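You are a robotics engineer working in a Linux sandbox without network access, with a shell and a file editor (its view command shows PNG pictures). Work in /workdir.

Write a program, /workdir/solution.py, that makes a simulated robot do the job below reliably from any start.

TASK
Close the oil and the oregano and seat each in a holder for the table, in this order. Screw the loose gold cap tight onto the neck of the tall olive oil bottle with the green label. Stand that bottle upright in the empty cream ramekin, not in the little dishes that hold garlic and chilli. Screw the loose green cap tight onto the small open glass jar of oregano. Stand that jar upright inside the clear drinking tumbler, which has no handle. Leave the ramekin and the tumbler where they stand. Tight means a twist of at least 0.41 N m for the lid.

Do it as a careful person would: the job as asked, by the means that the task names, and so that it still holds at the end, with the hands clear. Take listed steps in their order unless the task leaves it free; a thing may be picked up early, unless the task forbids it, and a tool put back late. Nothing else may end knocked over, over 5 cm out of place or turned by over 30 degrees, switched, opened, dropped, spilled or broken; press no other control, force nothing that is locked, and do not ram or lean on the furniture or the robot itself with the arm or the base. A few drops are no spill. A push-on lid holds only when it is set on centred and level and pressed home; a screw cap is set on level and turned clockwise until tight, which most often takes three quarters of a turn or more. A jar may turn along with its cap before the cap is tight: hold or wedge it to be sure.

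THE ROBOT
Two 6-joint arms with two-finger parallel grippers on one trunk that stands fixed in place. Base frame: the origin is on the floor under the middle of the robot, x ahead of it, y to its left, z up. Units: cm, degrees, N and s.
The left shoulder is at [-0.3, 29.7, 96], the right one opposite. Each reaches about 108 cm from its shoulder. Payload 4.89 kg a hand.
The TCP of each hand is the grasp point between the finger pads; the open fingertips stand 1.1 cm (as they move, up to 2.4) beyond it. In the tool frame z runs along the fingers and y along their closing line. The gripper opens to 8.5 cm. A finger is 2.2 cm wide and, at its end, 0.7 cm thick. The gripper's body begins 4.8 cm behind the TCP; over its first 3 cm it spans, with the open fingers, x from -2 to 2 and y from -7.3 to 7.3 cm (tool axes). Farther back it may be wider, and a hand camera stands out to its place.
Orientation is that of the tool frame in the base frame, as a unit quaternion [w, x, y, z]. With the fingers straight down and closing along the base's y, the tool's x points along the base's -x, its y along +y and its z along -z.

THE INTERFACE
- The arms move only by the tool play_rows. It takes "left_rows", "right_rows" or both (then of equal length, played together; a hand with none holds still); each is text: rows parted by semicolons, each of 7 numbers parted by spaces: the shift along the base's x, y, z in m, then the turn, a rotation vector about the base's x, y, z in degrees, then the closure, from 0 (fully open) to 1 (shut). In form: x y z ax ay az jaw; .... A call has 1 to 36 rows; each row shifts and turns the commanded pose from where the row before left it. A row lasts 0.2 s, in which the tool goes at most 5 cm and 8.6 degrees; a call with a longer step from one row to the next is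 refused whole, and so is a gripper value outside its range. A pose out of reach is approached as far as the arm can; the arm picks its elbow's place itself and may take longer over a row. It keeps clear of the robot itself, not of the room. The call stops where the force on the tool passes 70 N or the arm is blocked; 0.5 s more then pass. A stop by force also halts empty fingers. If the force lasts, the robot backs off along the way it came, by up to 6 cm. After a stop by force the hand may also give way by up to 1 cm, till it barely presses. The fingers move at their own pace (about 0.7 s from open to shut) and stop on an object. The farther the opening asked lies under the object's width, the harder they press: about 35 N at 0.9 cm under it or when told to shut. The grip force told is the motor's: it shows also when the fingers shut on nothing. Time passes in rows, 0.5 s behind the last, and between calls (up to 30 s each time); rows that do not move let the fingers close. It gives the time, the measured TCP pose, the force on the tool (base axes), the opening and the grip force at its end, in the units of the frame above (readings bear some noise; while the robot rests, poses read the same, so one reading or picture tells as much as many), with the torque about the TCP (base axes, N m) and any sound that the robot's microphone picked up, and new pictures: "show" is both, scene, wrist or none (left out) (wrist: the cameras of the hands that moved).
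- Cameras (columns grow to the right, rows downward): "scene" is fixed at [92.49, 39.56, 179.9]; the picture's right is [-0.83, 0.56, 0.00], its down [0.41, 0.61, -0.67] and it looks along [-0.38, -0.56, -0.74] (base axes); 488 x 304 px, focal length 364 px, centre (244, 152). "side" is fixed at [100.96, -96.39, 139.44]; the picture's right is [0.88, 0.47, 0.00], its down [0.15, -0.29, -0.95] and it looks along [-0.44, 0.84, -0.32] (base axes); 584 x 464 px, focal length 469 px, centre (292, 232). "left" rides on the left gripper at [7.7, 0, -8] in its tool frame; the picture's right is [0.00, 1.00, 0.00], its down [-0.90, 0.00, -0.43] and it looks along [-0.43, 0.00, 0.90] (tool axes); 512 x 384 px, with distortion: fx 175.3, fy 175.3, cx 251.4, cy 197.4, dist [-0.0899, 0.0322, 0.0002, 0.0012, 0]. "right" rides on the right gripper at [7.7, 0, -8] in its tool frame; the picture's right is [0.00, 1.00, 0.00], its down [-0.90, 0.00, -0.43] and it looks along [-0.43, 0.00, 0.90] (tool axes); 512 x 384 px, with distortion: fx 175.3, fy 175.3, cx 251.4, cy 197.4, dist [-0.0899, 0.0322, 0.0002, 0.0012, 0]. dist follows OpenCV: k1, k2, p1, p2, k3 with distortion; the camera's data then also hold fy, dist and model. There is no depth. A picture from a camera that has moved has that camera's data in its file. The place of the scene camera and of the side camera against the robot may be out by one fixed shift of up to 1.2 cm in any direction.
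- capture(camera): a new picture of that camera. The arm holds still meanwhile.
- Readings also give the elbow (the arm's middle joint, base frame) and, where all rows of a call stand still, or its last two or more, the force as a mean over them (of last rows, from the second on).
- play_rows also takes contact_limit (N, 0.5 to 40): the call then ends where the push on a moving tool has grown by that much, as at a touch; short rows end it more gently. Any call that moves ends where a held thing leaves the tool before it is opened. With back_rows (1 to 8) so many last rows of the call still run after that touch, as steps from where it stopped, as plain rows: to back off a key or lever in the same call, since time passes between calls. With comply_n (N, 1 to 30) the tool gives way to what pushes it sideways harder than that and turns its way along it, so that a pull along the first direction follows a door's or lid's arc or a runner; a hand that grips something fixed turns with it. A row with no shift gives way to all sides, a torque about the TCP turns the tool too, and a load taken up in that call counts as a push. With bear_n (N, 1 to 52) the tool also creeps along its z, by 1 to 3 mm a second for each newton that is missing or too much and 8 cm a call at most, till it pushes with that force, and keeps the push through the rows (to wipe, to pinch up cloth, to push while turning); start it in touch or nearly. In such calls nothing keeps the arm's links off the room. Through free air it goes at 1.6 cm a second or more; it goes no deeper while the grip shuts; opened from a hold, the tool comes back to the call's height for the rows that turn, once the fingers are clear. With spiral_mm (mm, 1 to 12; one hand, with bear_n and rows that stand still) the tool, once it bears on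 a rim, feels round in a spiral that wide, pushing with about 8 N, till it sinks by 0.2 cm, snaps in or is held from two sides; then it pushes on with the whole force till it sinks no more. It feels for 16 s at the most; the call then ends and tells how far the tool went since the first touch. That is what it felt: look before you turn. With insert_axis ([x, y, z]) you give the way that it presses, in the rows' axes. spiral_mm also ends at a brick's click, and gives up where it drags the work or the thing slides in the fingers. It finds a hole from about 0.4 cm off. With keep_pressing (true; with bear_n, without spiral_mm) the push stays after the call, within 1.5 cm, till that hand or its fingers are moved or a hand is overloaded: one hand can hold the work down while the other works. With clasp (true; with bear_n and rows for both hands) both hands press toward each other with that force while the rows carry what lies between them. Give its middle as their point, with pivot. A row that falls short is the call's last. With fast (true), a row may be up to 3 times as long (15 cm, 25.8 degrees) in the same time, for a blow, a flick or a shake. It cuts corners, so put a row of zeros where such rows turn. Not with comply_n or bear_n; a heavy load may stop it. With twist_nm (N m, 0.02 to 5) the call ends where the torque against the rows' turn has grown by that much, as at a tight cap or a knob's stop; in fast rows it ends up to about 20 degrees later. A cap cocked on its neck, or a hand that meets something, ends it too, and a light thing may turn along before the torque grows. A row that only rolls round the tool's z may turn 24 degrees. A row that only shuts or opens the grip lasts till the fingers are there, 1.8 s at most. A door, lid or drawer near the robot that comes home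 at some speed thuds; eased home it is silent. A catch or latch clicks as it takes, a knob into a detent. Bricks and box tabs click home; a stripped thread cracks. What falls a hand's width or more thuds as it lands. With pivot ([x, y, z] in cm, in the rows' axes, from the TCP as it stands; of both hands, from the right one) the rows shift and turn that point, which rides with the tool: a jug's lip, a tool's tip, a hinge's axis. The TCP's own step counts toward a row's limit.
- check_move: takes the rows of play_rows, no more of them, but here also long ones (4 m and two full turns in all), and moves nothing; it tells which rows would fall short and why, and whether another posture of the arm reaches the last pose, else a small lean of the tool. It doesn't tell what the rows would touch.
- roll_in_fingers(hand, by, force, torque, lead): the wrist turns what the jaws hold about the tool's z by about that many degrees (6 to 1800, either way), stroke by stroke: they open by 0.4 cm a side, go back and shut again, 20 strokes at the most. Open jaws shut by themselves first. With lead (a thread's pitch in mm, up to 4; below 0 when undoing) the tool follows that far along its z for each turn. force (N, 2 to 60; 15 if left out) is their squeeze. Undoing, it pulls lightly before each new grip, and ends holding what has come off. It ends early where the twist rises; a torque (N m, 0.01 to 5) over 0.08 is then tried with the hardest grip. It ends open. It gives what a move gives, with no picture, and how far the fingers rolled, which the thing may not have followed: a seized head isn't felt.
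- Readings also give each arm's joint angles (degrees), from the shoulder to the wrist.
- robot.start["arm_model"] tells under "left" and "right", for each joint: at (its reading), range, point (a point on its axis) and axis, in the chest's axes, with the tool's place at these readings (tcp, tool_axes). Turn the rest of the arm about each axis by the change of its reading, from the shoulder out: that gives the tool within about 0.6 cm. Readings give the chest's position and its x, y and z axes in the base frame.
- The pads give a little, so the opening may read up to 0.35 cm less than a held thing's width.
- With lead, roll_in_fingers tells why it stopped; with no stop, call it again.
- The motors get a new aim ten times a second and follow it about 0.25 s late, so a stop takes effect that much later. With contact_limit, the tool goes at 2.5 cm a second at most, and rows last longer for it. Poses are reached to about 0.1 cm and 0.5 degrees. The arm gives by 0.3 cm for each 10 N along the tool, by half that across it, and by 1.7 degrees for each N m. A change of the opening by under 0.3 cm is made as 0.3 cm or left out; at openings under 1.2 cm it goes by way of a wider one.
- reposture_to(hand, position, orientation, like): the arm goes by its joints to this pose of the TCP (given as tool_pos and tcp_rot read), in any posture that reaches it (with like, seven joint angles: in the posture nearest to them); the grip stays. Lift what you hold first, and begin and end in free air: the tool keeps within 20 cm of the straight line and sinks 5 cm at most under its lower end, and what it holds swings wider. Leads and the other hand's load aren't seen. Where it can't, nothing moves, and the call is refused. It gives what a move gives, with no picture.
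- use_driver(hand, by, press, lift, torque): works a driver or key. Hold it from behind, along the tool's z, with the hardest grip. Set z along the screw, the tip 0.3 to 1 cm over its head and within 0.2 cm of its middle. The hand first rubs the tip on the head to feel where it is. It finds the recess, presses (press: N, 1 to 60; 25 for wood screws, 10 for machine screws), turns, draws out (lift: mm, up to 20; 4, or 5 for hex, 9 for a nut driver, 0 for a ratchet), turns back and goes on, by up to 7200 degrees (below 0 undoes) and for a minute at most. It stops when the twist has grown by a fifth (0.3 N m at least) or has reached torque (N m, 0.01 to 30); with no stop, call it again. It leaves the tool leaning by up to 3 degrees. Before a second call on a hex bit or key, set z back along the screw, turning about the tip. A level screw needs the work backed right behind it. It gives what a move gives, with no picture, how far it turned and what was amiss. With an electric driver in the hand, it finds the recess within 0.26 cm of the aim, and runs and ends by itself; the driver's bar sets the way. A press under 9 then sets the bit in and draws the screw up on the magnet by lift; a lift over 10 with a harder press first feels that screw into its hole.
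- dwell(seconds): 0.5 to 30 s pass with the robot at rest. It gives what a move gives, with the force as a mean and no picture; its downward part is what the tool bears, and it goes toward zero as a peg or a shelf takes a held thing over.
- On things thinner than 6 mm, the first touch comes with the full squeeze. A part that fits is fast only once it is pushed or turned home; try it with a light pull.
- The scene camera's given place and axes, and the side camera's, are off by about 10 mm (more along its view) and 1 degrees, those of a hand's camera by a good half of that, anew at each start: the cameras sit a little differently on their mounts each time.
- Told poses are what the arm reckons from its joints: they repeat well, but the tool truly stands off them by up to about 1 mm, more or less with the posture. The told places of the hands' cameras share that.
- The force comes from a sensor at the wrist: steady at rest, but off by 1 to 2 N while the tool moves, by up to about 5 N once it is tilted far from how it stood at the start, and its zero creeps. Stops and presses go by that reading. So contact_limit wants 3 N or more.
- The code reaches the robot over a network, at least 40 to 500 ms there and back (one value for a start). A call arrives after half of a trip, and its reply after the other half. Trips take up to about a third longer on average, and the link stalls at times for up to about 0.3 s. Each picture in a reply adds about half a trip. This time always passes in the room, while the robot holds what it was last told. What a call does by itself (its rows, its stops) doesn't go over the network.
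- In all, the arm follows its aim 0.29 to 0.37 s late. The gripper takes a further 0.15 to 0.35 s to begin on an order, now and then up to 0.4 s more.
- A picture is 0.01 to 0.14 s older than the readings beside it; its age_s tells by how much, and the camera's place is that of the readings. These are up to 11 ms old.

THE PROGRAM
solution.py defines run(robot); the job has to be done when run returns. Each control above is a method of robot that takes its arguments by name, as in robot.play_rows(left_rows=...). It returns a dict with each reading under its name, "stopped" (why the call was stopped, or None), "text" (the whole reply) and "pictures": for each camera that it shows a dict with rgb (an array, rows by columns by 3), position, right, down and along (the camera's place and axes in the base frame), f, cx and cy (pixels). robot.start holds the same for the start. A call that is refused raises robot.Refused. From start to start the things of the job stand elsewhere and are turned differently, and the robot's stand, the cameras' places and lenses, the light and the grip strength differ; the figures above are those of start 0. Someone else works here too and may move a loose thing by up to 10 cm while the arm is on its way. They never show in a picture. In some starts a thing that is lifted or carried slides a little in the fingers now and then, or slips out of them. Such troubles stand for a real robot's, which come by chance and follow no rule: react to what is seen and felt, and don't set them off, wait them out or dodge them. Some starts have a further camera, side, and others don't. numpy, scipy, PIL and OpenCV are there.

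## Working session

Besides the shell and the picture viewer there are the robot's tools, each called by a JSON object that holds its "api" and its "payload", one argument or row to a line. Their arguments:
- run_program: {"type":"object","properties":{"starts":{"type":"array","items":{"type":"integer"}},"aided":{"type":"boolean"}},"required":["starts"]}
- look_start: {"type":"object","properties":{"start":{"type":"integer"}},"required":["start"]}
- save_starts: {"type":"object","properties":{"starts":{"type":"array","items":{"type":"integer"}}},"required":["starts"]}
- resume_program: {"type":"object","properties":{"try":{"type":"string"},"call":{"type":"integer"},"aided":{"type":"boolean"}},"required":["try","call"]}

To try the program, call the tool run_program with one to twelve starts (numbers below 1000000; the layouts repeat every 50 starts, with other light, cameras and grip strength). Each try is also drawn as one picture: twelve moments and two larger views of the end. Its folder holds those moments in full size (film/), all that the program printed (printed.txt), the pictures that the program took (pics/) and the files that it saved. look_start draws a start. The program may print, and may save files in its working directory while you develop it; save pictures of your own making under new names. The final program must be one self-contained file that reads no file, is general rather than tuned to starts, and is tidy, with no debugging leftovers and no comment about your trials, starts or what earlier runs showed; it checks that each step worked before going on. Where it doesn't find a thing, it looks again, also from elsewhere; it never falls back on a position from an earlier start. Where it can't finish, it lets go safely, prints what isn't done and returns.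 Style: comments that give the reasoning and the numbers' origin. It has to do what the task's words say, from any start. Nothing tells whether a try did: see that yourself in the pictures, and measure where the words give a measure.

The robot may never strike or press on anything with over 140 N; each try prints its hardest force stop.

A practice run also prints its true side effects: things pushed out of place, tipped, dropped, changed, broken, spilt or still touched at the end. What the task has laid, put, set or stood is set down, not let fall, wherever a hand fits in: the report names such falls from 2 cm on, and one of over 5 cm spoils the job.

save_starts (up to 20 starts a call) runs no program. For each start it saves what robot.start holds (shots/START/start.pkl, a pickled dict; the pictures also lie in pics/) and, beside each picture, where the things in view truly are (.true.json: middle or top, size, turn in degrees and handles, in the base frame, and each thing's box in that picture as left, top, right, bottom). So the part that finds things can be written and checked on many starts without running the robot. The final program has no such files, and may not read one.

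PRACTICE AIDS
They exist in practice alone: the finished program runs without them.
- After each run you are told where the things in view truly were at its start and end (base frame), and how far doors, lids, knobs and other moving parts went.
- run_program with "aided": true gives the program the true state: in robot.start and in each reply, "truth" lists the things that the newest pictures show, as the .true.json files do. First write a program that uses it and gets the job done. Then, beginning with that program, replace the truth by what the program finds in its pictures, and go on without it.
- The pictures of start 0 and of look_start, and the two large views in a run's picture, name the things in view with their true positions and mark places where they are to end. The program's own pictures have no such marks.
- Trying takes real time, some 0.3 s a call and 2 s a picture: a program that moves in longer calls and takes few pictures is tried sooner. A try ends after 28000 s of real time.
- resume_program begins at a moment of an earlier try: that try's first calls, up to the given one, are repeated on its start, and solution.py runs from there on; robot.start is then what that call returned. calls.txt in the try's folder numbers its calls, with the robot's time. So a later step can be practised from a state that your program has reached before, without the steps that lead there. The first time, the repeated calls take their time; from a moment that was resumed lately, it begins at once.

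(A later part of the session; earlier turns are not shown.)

```bash
cd /workdir; cut -c1-210 runs/010_start0/log.txt | head -90
```

```text
 > survey (call 0)
  35.8     candidates bottle [0, 1, 2, 3, 4, 5, 6, 7, 8, 9, 10, 11] 0.72 0.72 [77.7  6.2] | 0.33 0.33 [76.2  3.9] err [0.3  0.08 0.  ] tilt 0.0/0 yaw -1
  35.8     candidates tumbler [0, 1, 2, 3, 4, 5, 6, 7, 8, 9, 10, 11] 0.65 0.65 [ 78.5 -51.6] | 0.28 0.28 [64.5 14.2] err [-0.02 -0.2   0.  ] tilt 0.0/0
  35.8     candidates ramekin [0, 1, 2, 3, 4, 5, 6, 7, 8, 9, 10, 11] 0.68 0.68 [64.8 12.5] | 0.24 0.64 [ 89.7 -45.2] err [-0.02  0.    0.  ] tilt 0.0/0
  35.8     candidates green cap [0, 1, 2, 3, 4, 5, 6, 7, 8, 9, 10, 11] 0.81 0.81 [ 64.9 -15.4] | 0.29 0.43 [86.5 61. ] err [-0.07 -0.35  0.  ] tilt 0.0/0
  35.8     candidates gold cap [0, 1, 2, 3, 4, 5, 6, 7, 8, 9, 10, 11] 0.45 0.68 [63. -0.] | 0.29 0.29 [ 89.6 -11.2] err [ 0.   -0.05  0.  ] tilt 0.0/0 (old)
  35.8     candidates jar [0, 1, 2, 3, 4, 5, 6, 7, 8, 9, 10, 11] 0.61 0.61 [ 72.5 -11.1] | 0.32 0.32 [ 71.3 -12.6] err [ 0.1 -0.1  0. ] tilt 0.0/0
  55.8     candidates gold cap [12, 13] 0.63 0.82 [63.2 -0.2] | 0.15 0.40 [62. 10.] err [ 0.15 -0.18  0.  ] tilt 0.0/0
  60.6 > take bottle left [ 75.3 -20.5  91.4] (call 25)
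  71.2     candidates bottle [14, 15] 0.86 0.86 [77.4  5.7] | 0.48 0.48 [80.2  6.7] err [-0.03 -0.43  0.  ] tilt 0.0/0 yaw 5
  74.8     confirm bottle [14, 15, 16] score 0.82 True [77.37  5.75 91.4 ] err [-0.03 -0.35  0.  ] tilt 0.0/0 yaw 5  
  88.5     grip bottle [17] score 0.34  [77.8   5.76 91.4 ] err [ 0.4  -0.14  0.  ] tilt 0.0/1 yaw 4 gap 6.32 
  88.5 > set_down bottle [ 75.3 -20.5  91.4] (call 38)
  96.5     in_hand bottle [18] score 0.69  [ 78.61 -22.7   93.64] err [ 1.79 -1.32  0.27] tilt 8.7/0 yaw 4 gap 6.28 
 104.5   call 44 play_rows STOP stopped in row 10 (left hand): the force on the tool changed by as much as was asked; the commanded pose now l
 104.5     lower bottle [18] score 0.69 0.1212663376153813 [ 75.45 -20.46  91.52] err [ 1.77 -1.33 -0.08] tilt 0.3/8 yaw 4 gap 6.28 F [-0.6, -2.1, -4.7] T [-0.01, -0.26, 0.31]
 104.5 > release bottle left (call 44)
 114.3 > take gold cap right [ 75.45 -20.46 120.2 ] (call 47)
 124.6     candidates gold cap [19, 20] 0.66 0.80 [63.1 -0.2] | 0.24 0.43 [ 75.  -10.9] err [ 0.13 -0.15  0.  ] tilt 0.0/0
 128.5     confirm gold cap [19, 20, 21] score 0.83 True [63.13 -0.15 91.4 ] err [ 0.13 -0.15  0.  ] tilt 0.0/0  
 140.5     grip gold cap [22] score 0.75  [63.17 -0.09 91.4 ] err [0.17 0.01 0.  ] tilt 0.0/0 gap 3.24 
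 149.0 > take bottle left (call 61)
 159.3     candidates bottle [23, 24] 0.63 0.63 [ 71.6 -18.4] | 0.47 0.47 [ 64.8 -21.8] err [-0.15 -0.41  0.  ] tilt 0.0/0 yaw 6
 162.9     confirm bottle [23, 24, 25] score 0.59 True [ 71.65 -18.41  91.4 ] err [-0.15 -0.41  0.  ] tilt 0.0/0 yaw 6  
 173.7     grip bottle [26] score 0.37  [ 72.06 -18.55  91.4 ] err [ 0.26 -0.35  0.  ] tilt 0.0/1 yaw 4 gap 6.32 
 173.7 > seat gold cap bottle (call 72)
 186.1     in_hand gold cap [30] score 0.90  [ 71.54 -18.76 122.37] err [-0.13 -0.23  0.07] tilt 2.5/2 gap 3.20 
 193.5   call 82 play_rows STOP stopped in row 10 (right hand): the force on the tool changed by as much as was asked; the commanded pose now 
 193.5     lower gold cap [30] score 0.90 1.5153995181811553 [ 71.78 -18.41 120.42] err [-0.12 -0.21  0.12] tilt 0.1/5 gap 3.20 F [-0.5, 0.2, 0.3] T [0.0, -0.09, -0.03]
 209.4   call 83 play_rows STOP stopped in row 3 (right hand): it sank and bears again, or is held from two sides; the commanded pose is now t
 209.4   call 83 play_rows ['the right tool went since the first touch: [-0.27, -0.08, -1.44]']
 211.5 > tighten gold cap bottle (call 84)
 248.5   call 89 roll_in_fingers STOP the twist at the wrist rose to the torque asked for
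 248.5   call 89 roll_in_fingers ['fingers rolled: 247.0', 'strokes: 4']
 251.4 > stand_bottle bottle ramekin (call 91)
 271.3     in_hand bottle [32, 33, 34] score 0.78  [64.49 12.62 97.5 ] err [-0.3  -0.06  0.69] tilt 1.6/1 yaw 0 gap 6.12 
 271.3     candidates ramekin [32, 33] 0.51 0.51 [65.  12.3] | 0.08 0.19 [76.   3.6] err [ 0.18 -0.2   0.  ] tilt 0.0/0
 280.1   call 101 play_rows STOP stopped in row 17 (left hand): the force on the tool changed by as much as was asked; the commanded pose now l
 280.1     lower bottle [32, 33] score 0.20 0.8172315190789874 [65.02 12.28 93.02] err [-0.32 -0.1   0.72] tilt 0.2/2 yaw 0 gap 6.12 F [1.2, -3.1, -4.6] T [-0.07, -0.29, 0.38]
 283.8 > release bottle left (call 102)
 293.3 > take green cap right [ 72.5 -11.1 101.4] (call 106)
 303.4     candidates green cap [36, 37] 0.84 0.84 [ 65.1 -15.2] | 0.05 0.45 [ 78.7 -11. ] err [ 0.05 -0.22  0.  ] tilt 0.0/0
 307.1     confirm green cap [36, 37, 38] score 0.85 True [ 64.98 -15.2   91.4 ] err [-0.02 -0.2   0.  ] tilt 0.0/0  
 318.9     grip green cap [39] score 0.85  [ 65.05 -15.12  91.4 ] err [ 0.05 -0.12  0.  ] tilt 0.0/0 gap 3.93 
 325.8 > take jar left (call 120)
 335.7     candidates jar [40, 41] 0.61 0.61 [ 72.5 -11.3] | 0.25 0.25 [ 77.  -13.2] err [ 0.08 -0.3   0.  ] tilt 0.0/0
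 339.3     confirm jar [40, 41, 42] score 0.54 True [ 72.48 -11.35  91.4 ] err [ 0.08 -0.35  0.  ] tilt 0.0/0  
 351.7     grip jar [43] score 0.72  [ 72.51 -11.3   91.4 ] err [ 0.11 -0.2   0.  ] tilt 0.0/1 gap 4.28 
 351.7 > seat green cap jar (call 132)
 368.0     in_hand green cap [47] score 0.58  [ 73.98 -11.72 102.44] err [ 1.29 -0.3  -0.96] tilt 5.5/1 gap 3.93 
 374.1   call 141 play_rows STOP stopped in row 10 (right hand): the force on the tool changed by as much as was asked; the commanded pose now 
 374.1     lower green cap [47] score 0.58 0.19567512979229207 [ 72.58 -11.35 100.5 ] err [ 1.17 -0.35 -1.  ] tilt 0.2/5 gap 3.93 F [-1.1, -0.2, 1.7] T [-0.03, -0.17, 0.0]
 376.2 > tighten green cap jar (call 142)
 398.1   call 146 roll_in_fingers STOP the twist at the wrist rose to the torque asked for
 398.1   call 146 roll_in_fingers ['fingers rolled: 12.0', 'strokes: 2']
 401.0 > stand_jar jar tumbler (call 148)
 401.0 > release jar left (call 148)
 421.9     candidates tumbler [49, 50] 0.83 0.83 [ 78.6 -51.6] | 0.31 0.31 [ 83.6 -46.4] err [ 0.07 -0.23  0.  ] tilt 0.0/0
 421.9 > take jar right [ 78.57 -51.63  92.7 ] (call 155)
 433.9     candidates jar [51, 52] 0.57 0.57 [ 72.4 -11.3] | 0.18 0.18 [69.7 -7.1] err [ 0.12 -0.19  0.  ] tilt 0.0/0
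 437.7     confirm jar [51, 52, 53] score 0.59 True [ 72.2  -11.39  91.4 ] err [-0.1  -0.29  0.  ] tilt 0.0/0  
 447.8 > release jar right (call 165)
 452.9 PRINT Trouble in standing the jar in the tumbler: the fingers closed to 3.3 cm on the jar.
 452.9 > let_go (call 167)
 456.4 > survey (call 168)
 497.8     candidates tumbler [54, 55, 56, 57, 58, 59, 60, 61, 62, 63, 64, 65] 0.64 0.64 [ 78.6 -51.6] | 0.29 0.29 [ 85.5 -43. ] err [ 0.08 -0.23  0.  ] tilt 0.0/0
 497.8     candidates jar [54, 55, 56, 57, 58, 59, 60, 61, 62, 63, 64, 65] 0.46 0.46 [ 72.5 -11.2] | 0.27 0.27 [ 70.9 -12.6] err [ 0.2  -0.15  0.  ] tilt 0.0/0
 509.8     candidates jar [66, 67] 0.57 0.57 [ 72.4 -11.3] | 0.19 0.19 [69.8 -7.1] err [ 0.05 -0.25  0.  ] tilt 0.0/0
 514.5 > stand_jar jar tumbler (call 194)
 522.6     candidates tumbler [68, 69] 0.83 0.83 [ 78.5 -51.6] | 0.26 0.26 [ 84.2 -46.1] err [ 0.05 -0.2   0.  ] tilt 0.0/0
 522.6 > take jar right [ 78.55 -51.6   92.7 ] (call 198)
 533.7     candidates jar [70, 71] 0.56 0.56 [ 72.4 -11.3] | 0.19 0.19 [ 70.1 -14.6] err [ 0.13 -0.22  0.  ] tilt 0.0/0
 537.6     confirm jar [70, 71, 72] score 0.58 True [ 72.4  -11.32  91.4 ] err [ 0.1  -0.22  0.  ] tilt 0.0/0  
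 553.3 > release jar right (call 211)
 558.4 PRINT Trouble in standing the jar in the tumbler: the fingers closed to 3.3 cm on the jar.
 558.4 > let_go (call 213)
 562.0 > survey (call 214)
 603.4     candidates tumbler [73, 74, 75, 76, 77, 78, 79, 80, 81, 82, 83, 84] 0.61 0.61 [ 78.6 -51.6] | 0.25 0.25 [85.6 36.4] err [ 0.05 -0.2   0.  ] tilt 0.0/0
 603.4     candidates jar [73, 74, 75, 76, 77, 78, 79, 80, 81, 82, 83, 84] 0.45 0.45 [ 72.2 -11.4] | 0.30 0.30 [57.4 39.8] err [-0.1  -0.33  0.  ] tilt 0.0/0
 615.8     candidates jar [85, 86] 0.56 0.56 [ 72.4 -11.3] | 0.18 0.18 [69.6 -7.2] err [ 0.1  -0.22  0.  ] tilt 0.0/0
 620.4 > stand_jar jar tumbler (call 240)
 628.3     candidates tumbler [87, 88] 0.83 0.83 [ 78.6 -51.6] | 0.25 0.25 [ 84.2 -46. ] err [ 0.07 -0.23  0.  ] tilt 0.0/0
 628.3 > take jar right [ 78.57 -51.63  92.7 ] (call 244)
 639.6     candidates jar [89, 90] 0.56 0.56 [ 72.4 -11.3] | 0.18 0.18 [69.6 -7.1] err [ 0.1 -0.2  0. ] tilt 0.0/0
 643.3     confirm jar [89, 90, 91] score 0.59 True [ 72.28 -11.37  91.4 ] err [-0.02 -0.27  0.  ] tilt 0.0/0  
 657.1 > release jar right (call 256)
 662.0 PRINT Trouble in standing the jar in the tumbler: the fingers closed to 3.3 cm on the jar.
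 662.0 PRINT Not done: standing the jar in the tumbler
 662.0 cpu 42 calls 258 pics 92
 662.0 truth bottle [64.8, 12.5, 106.6] 0 [92.2, 121.0]
```

```bash
cd /workdir; grep -v "candidates.*\[0, 1, 2" runs/010_start5/log.txt | cut -c1-210 | head -70
```

```text
 > survey (call 0)
  24.0 > take bottle left [ 72.3 -13.   91.4] (call 20)
  43.6     candidates bottle [12, 13] 0.69 0.69 [75.7 -7.3] | 0.41 0.41 [76.9 -9.6] err [0.05 0.05 0.  ] tilt 0.0/0 yaw 2
  46.7     confirm bottle [12, 13, 14] score 0.67 True [75.63 -7.35 91.4 ] err [0.03 0.05 0.  ] tilt 0.0/0 yaw 0  
  58.2     grip bottle [15] score 0.41  [75.71 -7.4  91.4 ] err [0.11 0.   0.  ] tilt 0.0/0 yaw 2 gap 6.17 
  58.2 > set_down bottle [ 72.3 -13.   91.4] (call 34)
  61.8     in_hand bottle [16] score 0.64  [ 71.38 -12.42  91.73] err [ 0.66 -0.3  -1.57] tilt 6.9/0 yaw 2 gap 6.17 
  67.0 PRINT Trouble in screwing the gold cap onto the bottle: the bottle met no support.
  67.0 > let_go (call 40)
  67.0 > release bottle left (call 40)
  75.8 > survey (call 43)
 104.2     candidates bottle [17, 18, 19, 20, 21, 22, 23, 24, 25, 26, 27, 28] 0.79 0.79 [ 73.  -13.4] | 0.44 0.44 [ 74.6 -12.4] err [0.13 0.05 0.  ] tilt 0.0/0 yaw -1
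 104.2     candidates tumbler [17, 18, 19, 20, 21, 22, 23, 24, 25, 26, 27, 28] 0.65 0.65 [ 77.2 -33.4] | 0.38 0.38 [70.7 23.8] err [0.15 0.   0.  ] tilt 0.0/0
 104.2     candidates ramekin [17, 18, 19, 20, 21, 22, 23, 24, 25, 26, 27, 28] 0.75 0.75 [72.9 24.4] | 0.23 0.63 [ 89.9 -34.9] err [-0.02 -0.02  0.  ] tilt 0.0/0
 104.2     candidates green cap [17, 18, 19, 20, 21, 22, 23, 24, 25, 26, 27, 28] 0.81 0.81 [65.1 -5. ] | 0.23 0.63 [63.   9.9] err [0.05 0.03 0.  ] tilt 0.0/0 (old)
 104.2     candidates gold cap [17, 18, 19, 20, 21, 22, 23, 24, 25, 26, 27, 28] 0.71 0.71 [63.1 10. ] | 0.34 0.34 [95.2 22.6] err [0.05 0.03 0.  ] tilt 0.0/0 (old)
 104.2     candidates jar [17, 18, 19, 20, 21, 22, 23, 24, 25, 26, 27, 28] 0.52 0.52 [ 74.3 -23.8] | 0.32 0.32 [ 62.2 -55. ] err [ 0.2 -0.1  0. ] tilt 0.0/0
 104.2 > take gold cap right [ 73.03 -13.35 120.2 ] (call 64)
 123.7     candidates gold cap [29, 30] 0.82 0.82 [63.1 10. ] | 0.25 0.41 [50.8 -0.6] err [0.08 0.   0.  ] tilt 0.0/0
 126.2     confirm gold cap [29, 30, 31] score 0.85 True [63.08 10.   91.4 ] err [0.08 0.   0.  ] tilt 0.0/0  
 136.6     grip gold cap [32] score 0.78  [63.14 10.04 91.4 ] err [0.14 0.04 0.  ] tilt 0.0/1 gap 3.24 
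 143.6 > take bottle left (call 79)
 150.3   call 83 play_rows STOP stopped in row 4 (right hand): the held thing left the tool; the commanded pose is now the measured one
 150.3   call 83 play_rows ['heard: thud']
 150.3 PRINT Trouble in screwing the gold cap onto the bottle: the left hand was stopped: stopped in row 4 (right hand): the held thing left the tool; the commanded pose is now the measured one.
 150.3 > let_go (call 83)
 158.7 > survey (call 86)
 187.0     candidates bottle [34, 35, 36, 37, 38, 39, 40, 41, 42, 43, 44, 45] 0.78 0.78 [ 73.  -13.3] | 0.40 0.40 [ 75.  -12.8] err [0.08 0.12 0.  ] tilt 0.0/0 yaw -0
 187.0     candidates tumbler [34, 35, 36, 37, 38, 39, 40, 41, 42, 43, 44, 45] 0.64 0.64 [ 77.2 -33.5] | 0.40 0.40 [70.8 24.4] err [ 0.18 -0.08  0.  ] tilt 0.0/0
 187.0     candidates ramekin [34, 35, 36, 37, 38, 39, 40, 41, 42, 43, 44, 45] 0.74 0.74 [72.9 24.4] | 0.24 0.33 [93.  40.5] err [-0.05  0.03  0.  ] tilt 0.0/0
 187.0     candidates green cap [34, 35, 36, 37, 38, 39, 40, 41, 42, 43, 44, 45] 0.79 0.79 [65. -5.] | 0.18 0.36 [86.1 26.2] err [0. 0. 0.] tilt 0.0/0 (old)
 187.0     candidates gold cap [34, 35, 36, 37, 38, 39, 40, 41, 42, 43, 44, 45] 0.67 0.67 [ 63.4 -21.4] | 0.29 0.29 [90.5  8.3] err [0.18 0.05 0.  ] tilt 0.0/0
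 187.0     candidates jar [34, 35, 36, 37, 38, 39, 40, 41, 42, 43, 44, 45] 0.53 0.53 [ 74.3 -23.8] | 0.27 0.27 [ 73.5 -19.4] err [ 0.23 -0.07  0.  ] tilt 0.0/0
 187.0 > take gold cap right [ 72.98 -13.28 120.2 ] (call 107)
 205.6     candidates gold cap [46, 47] 0.80 0.85 [ 63.3 -21.5] | 0.03 0.33 [ 76.5 -17.1] err [ 0.08 -0.02  0.  ] tilt 0.0/0
 208.2     confirm gold cap [46, 47, 48] score 0.84 True [ 63.33 -21.5   91.4 ] err [0.13 0.   0.  ] tilt 0.0/0  
 218.4     grip gold cap [49] score 0.80  [ 63.36 -21.51  91.4 ] err [ 0.16 -0.01  0.  ] tilt 0.0/1 gap 3.24 
 222.9 > take bottle left (call 122)
 230.6     candidates bottle [50, 51] 0.69 0.69 [ 72.9 -13.4] | 0.35 0.35 [ 74. -16.] err [0.03 0.   0.  ] tilt 0.0/0 yaw 4
 232.9     confirm bottle [50, 51, 52] score 0.66 True [ 72.95 -13.37  91.4 ] err [0.05 0.03 0.  ] tilt 0.0/0 yaw 3  
 242.5     grip bottle [53] score 0.42  [ 72.98 -13.32  91.4 ] err [0.08 0.08 0.  ] tilt 0.0/0 yaw 4 gap 6.29 
 242.5 > seat gold cap bottle (call 134)
 250.4     in_hand gold cap [57] score 0.82  [ 73.12 -13.33 121.64] err [ 0.07  0.08 -0.27] tilt 5.7/1 gap 3.24 
 254.3   call 143 play_rows STOP stopped in row 8 (right hand): the force on the tool changed by as much as was asked; the commanded pose now l
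 254.3     lower gold cap [57] score 0.82 1.1402679483443876 [ 73.03 -13.35 120.05] err [ 0.13  0.05 -0.25] tilt 0.2/6 gap 3.24 F [0.2, -0.2, 1.6] T [0.02, 0.01, 0.01]
 259.5   call 144 play_rows STOP stopped in row 3 (right hand): it sank and bears again, or is held from two sides; the commanded pose is now t
 259.5   call 144 play_rows ['the right tool went since the first touch: [0.06, 0.06, -1.37]']
 261.1 > tighten gold cap bottle (call 145)
 293.4   call 149 roll_in_fingers STOP the twist at the wrist rose to the torque asked for
 293.4   call 149 roll_in_fingers ['fingers rolled: 249.0', 'strokes: 4']
 295.2 > stand_bottle bottle ramekin (call 151)
 311.1     in_hand bottle [59, 60, 61] score 0.42  [73.77 24.43 98.83] err [-0.56  0.12  4.44] tilt 6.5/4 yaw 0 gap 6.17 
 311.1     candidates ramekin [59, 60] 0.25 0.25 [84.3 20.2] | 0.25 0.25 [81.6 11.8] err [ 11.25 -11.63   0.  ] tilt 0.0/0
 311.1 PRINT Trouble in standing the bottle in the ramekin: the ramekin is not where it was seen.
 311.1 PRINT Not done: standing the bottle in the ramekin; screwing the green cap onto the jar; standing the jar in the tumbler
 311.1 cpu 43 calls 159 pics 62
 311.1 truth bottle [72.7, 24.4, 108.7] 4 [94.1, 123.3]
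 311.1 truth ramekin [73.0, 31.8, 93.7] 0 [91.4, 96.0]
 311.1 truth jar [74.1, -23.7, 96.4] 0 [91.4, 101.4]
 311.1 truth tumbler [77.0, -33.4, 96.0] 0 [91.4, 100.6]
 311.1 truth gold cap [71.8, 24.6, 122.5] 4 [121.3, 123.6]
 311.1 truth green cap [65.0, -5.0, 92.3] 0 [91.4, 93.2]
```

```bash
cd /workdir; grep -v "candidates.*\[[0-9]*, [0-9]*, [0-9]*, [0-9]*, [0-9]*, " runs/010_start1/log.txt | cut -c1-190 | grep -v "confirm\|STOP stopped in row .* the force" | head -70; sed -n 148,160p runs/010_start5/calls.txt
```

```text
 > survey (call 0)
  25.5 > take bottle left [ 73.6 -16.   91.4] (call 20)
  46.0     candidates bottle [12, 13] 0.73 0.73 [72.8 -0.9] | 0.41 0.41 [73.6 -2.7] err [-0.02 -0.    0.  ] tilt 0.0/0 yaw -5
  60.1     grip bottle [15] score 0.49  [73.12 -1.24 91.4 ] err [ 0.32 -0.34  0.  ] tilt 0.0/0 yaw -3 gap 6.19 
  60.1 > set_down bottle [ 73.6 -16.   91.4] (call 32)
  64.6     in_hand bottle [16] score 0.70  [ 74.25 -16.34  92.41] err [ 0.23 -0.09 -0.82] tilt 3.7/0 yaw -3 gap 6.19 
  70.3     lower bottle [16] score 0.70 -0.6991550955106192 [ 73.53 -16.03  90.7 ] err [ 0.15 -0.02 -0.8 ] tilt 0.1/4 yaw -3 gap 6.19 F [0.9, -2.1, -2.7] T [0.12, 0.02, 0.14]
  70.3 > release bottle left (call 38)
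  79.0 > take gold cap right [ 73.53 -16.03 120.2 ] (call 41)
  87.9     candidates gold cap [17, 18] 0.83 0.83 [63.   5.1] | -0.04 0.25 [49.3 -5.5] err [0.   0.15 0.  ] tilt 0.0/0
 101.4     grip gold cap [20] score 0.73  [62.97  5.15 91.4 ] err [0.07 0.05 0.  ] tilt 0.0/0 gap 3.20 
 108.5 > take bottle left (call 56)
 116.7     candidates bottle [21, 22] 0.67 0.67 [ 72.5 -15.5] | 0.38 0.38 [63.3 -5. ] err [ 0.03 -0.06  0.  ] tilt 0.0/0 yaw 2
 130.0     grip bottle [24] score 0.41  [ 72.86 -15.62  91.4 ] err [ 0.36 -0.22  0.  ] tilt 0.0/0 yaw 2 gap 6.16 
 130.0 > seat gold cap bottle (call 69)
 138.6     in_hand gold cap [28] score 0.87  [ 72.36 -15.36 121.92] err [0.01 0.11 0.01] tilt 4.9/0 gap 3.20 
 144.1     lower gold cap [28] score 0.87 1.4392122551687834 [ 72.4  -15.29 120.34] err [0.   0.01 0.04] tilt 0.3/5 gap 3.20 F [1.1, 0.4, 0.9] T [-0.06, 0.12, 0.06]
 152.1   call 80 play_rows STOP stopped in row 3 (right hand): it sank and bears again, or is held from two sides; the commanded pose is now t
 152.1   call 80 play_rows ['the right tool went since the first touch: [0.14, -0.14, -1.43]']
 153.8 > tighten gold cap bottle (call 81)
 188.3   call 85 roll_in_fingers STOP the twist at the wrist rose to the torque asked for
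 188.3   call 85 roll_in_fingers ['fingers rolled: 246.0', 'strokes: 4']
 190.2 > stand_bottle bottle ramekin (call 87)
 207.1     in_hand bottle [30, 31, 32] score 0.81  [69.79 23.15 98.41] err [-0.17  0.15  0.71] tilt 0.3/0 yaw 1 gap 6.12 
 207.1     candidates ramekin [30, 31] 0.46 0.52 [69.9 23.4] | 0.20 0.21 [76.8 16.1] err [0.03 0.32 0.  ] tilt 0.0/0
 213.3     lower bottle [30, 31] score 0.24 4.111071042928799 [70.   23.4  96.31] err [-0.16  0.2   0.71] tilt 0.3/0 yaw 1 gap 6.12 F [1.3, -1.6, -3.0] T [0.14, 0.16, 0.14]
 220.3     in_hand bottle [33, 34, 35] score 0.78  [69.77 23.52 97.63] err [-0.2   0.12  0.63] tilt 1.0/1 yaw 1 gap 6.12 
 220.3     candidates ramekin [33, 34] 0.36 0.48 [69.9 23.3] | 0.23 0.23 [70.9 11.1] err [0.03 0.17 0.  ] tilt 0.0/0
 220.3 PRINT Trouble in standing the bottle in the ramekin: the ramekin is not where it was seen.
 220.3 > let_go (call 104)
 225.3 > set_down bottle [69.1 11.  91.4] (call 105)
 228.4     in_hand bottle [36] score 0.36  [69.74 10.82 92.33] err [ 0.3   0.04 -0.27] tilt 0.5/1 yaw 1 gap 6.12 
 233.5     lower bottle [36] score 0.36 -0.2307179739940608 [69.02 11.   91.17] err [ 0.39  0.07 -0.23] tilt 0.3/0 yaw 2 gap 6.12 F [0.6, -1.7, -2.7] T [0.1, 0.08, 0.19]
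 233.5 > release bottle left (call 110)
 241.1 > survey (call 113)
 271.0 > stand_bottle bottle ramekin (call 134)
 271.0 > take bottle left [69.8 23.2 92.2] (call 134)
 290.3     candidates bottle [49, 50] 0.59 0.59 [68.7 11.1] | 0.38 0.38 [66.3 10.6] err [0.05 0.1  0.  ] tilt 0.0/0 yaw -7
 306.1     grip bottle [52] score 0.29  [68.81 10.89 91.4 ] err [ 0.21 -0.01  0.  ] tilt 0.0/0 yaw -6 gap 6.41 
 318.2     in_hand bottle [53, 54, 55] score 0.79  [69.32 23.24 98.26] err [-0.15  0.02  0.56] tilt 0.1/0 yaw -6 gap 6.41 
 318.2     candidates ramekin [53, 54] 0.40 0.51 [69.8 23.3] | 0.20 0.20 [76.7 16. ] err [-0.1   0.17  0.  ] tilt 0.0/0
 318.2 PRINT Trouble in standing the bottle in the ramekin: the ramekin is not where it was seen.
 318.2 > let_go (call 155)
 323.1 > set_down bottle [60.1 15.5 91.4] (call 156)
 326.1     in_hand bottle [56] score 0.50  [61.12 15.24 92.18] err [ 0.24 -0.1  -0.43] tilt 2.4/0 yaw -6 gap 6.41 
 329.7     lower bottle [56] score 0.50 -0.3825544190368646 [60.2  15.51 91.02] err [ 0.27 -0.09 -0.48] tilt 0.1/2 yaw -6 gap 6.41 F [1.1, -2.0, -3.6] T [0.09, 0.06, 0.18]
 329.7 > release bottle left (call 160)
 336.8 > survey (call 163)
 383.9     candidates green cap [69, 70] 0.88 0.88 [65.  -9.8] | -0.10 0.28 [ 68.7 -21.9] err [0.03 0.18 0.  ] tilt 0.0/0
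 387.3 > stand_bottle bottle ramekin (call 189)
 387.3 > take bottle left [69.9  23.35 92.2 ] (call 189)
 394.4     candidates bottle [71, 72] 0.60 0.60 [59.4 15.8] | 0.39 0.39 [46.5 24.4] err [0.13 0.05 0.  ] tilt 0.0/0 yaw 4
 408.9     grip bottle [74] score 0.35  [59.95 15.72 91.4 ] err [ 0.55 -0.08  0.  ] tilt 0.0/0 yaw 3 gap 6.16 
 420.8     in_hand bottle [75, 76, 77] score 0.80  [69.13 23.42 98.18] err [-0.3   0.03  0.48] tilt 0.5/0 yaw 3 gap 6.16 
 420.8     candidates ramekin [75, 76] 0.49 0.52 [69.9 23.3] | 0.03 0.21 [77.2 11.2] err [0.   0.25 0.  ] tilt 0.0/0
 425.6     lower bottle [75, 76] score 0.23 3.9776421829355826 [69.88 23.31 96.18] err [-0.31  0.06  0.58] tilt 0.2/1 yaw 3 gap 6.16 F [0.7, -2.0, -2.4] T [0.11, 0.29, 0.19]
 432.8     in_hand bottle [78, 79, 80] score 0.76  [70.13 23.41 97.93] err [-0.29 -0.03  0.73] tilt 0.9/1 yaw 2 gap 6.16 
 432.8     candidates ramekin [78, 79] 0.44 0.53 [69.9 23.3] | 0.23 0.23 [71.  11.1] err [0.   0.25 0.  ] tilt 0.0/0
 439.6     lower bottle [78, 79] score 0.23 0.8693054967339009 [69.97 23.3  93.07] err [-0.24  0.02  0.77] tilt 0.1/2 yaw 3 gap 6.16 F [1.1, -1.9, -2.9] T [0.07, 0.18, 0.18]
 443.6 > release bottle left (call 220)
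 450.9 > take green cap right [ 65.38 -21.8  101.4 ] (call 224)
 459.2     candidates green cap [82, 83] 0.86 0.86 [65.  -9.9] | -0.10 0.22 [57.  -3.9] err [0.   0.13 0.  ] tilt 0.0/0
 471.5     grip green cap [85] score 0.90  [64.91 -9.87 91.4 ] err [-0.09  0.03  0.  ] tilt 0.0/0 gap 3.92 
 478.0 > take jar left (call 238)
 486.4     candidates jar [86, 87] 0.54 0.54 [ 65.1 -21.9] | 0.27 0.27 [ 52.3 -11.7] err [0.   0.05 0.  ] tilt 0.0/0
 498.5     grip jar [89] score 0.63  [ 65.09 -22.02  91.4 ] err [-0.01 -0.02  0.  ] tilt 0.0/0 gap 4.25 
 498.5 > seat green cap jar (call 250)
 509.9     in_hand green cap [93] score 0.53  [ 65.15 -21.8  103.18] err [-0.03  0.18 -0.13] tilt 7.2/0 gap 3.92 
 516.5     lower green cap [93] score 0.53 0.027201280497777702 [ 65.17 -21.91 100.33] err [-0.03  0.19 -0.07] tilt 0.1/7 gap 3.92 F [0.0, 0.0, 0.6] T [-0.07, 0.09, 0.04]
 518.5 > tighten green cap jar (call 261)
148 265.7 s play_rows
149 293.4 s roll_in_fingers
150 293.5 s capture
151 295.2 s play_rows
152 298.1 s play_rows
153 299.7 s play_rows
154 304.5 s play_rows
155 308.6 s play_rows
156 308.7 s capture
157 311.1 s play_rows
158 311.2 s capture
159 311.5 s capture
```

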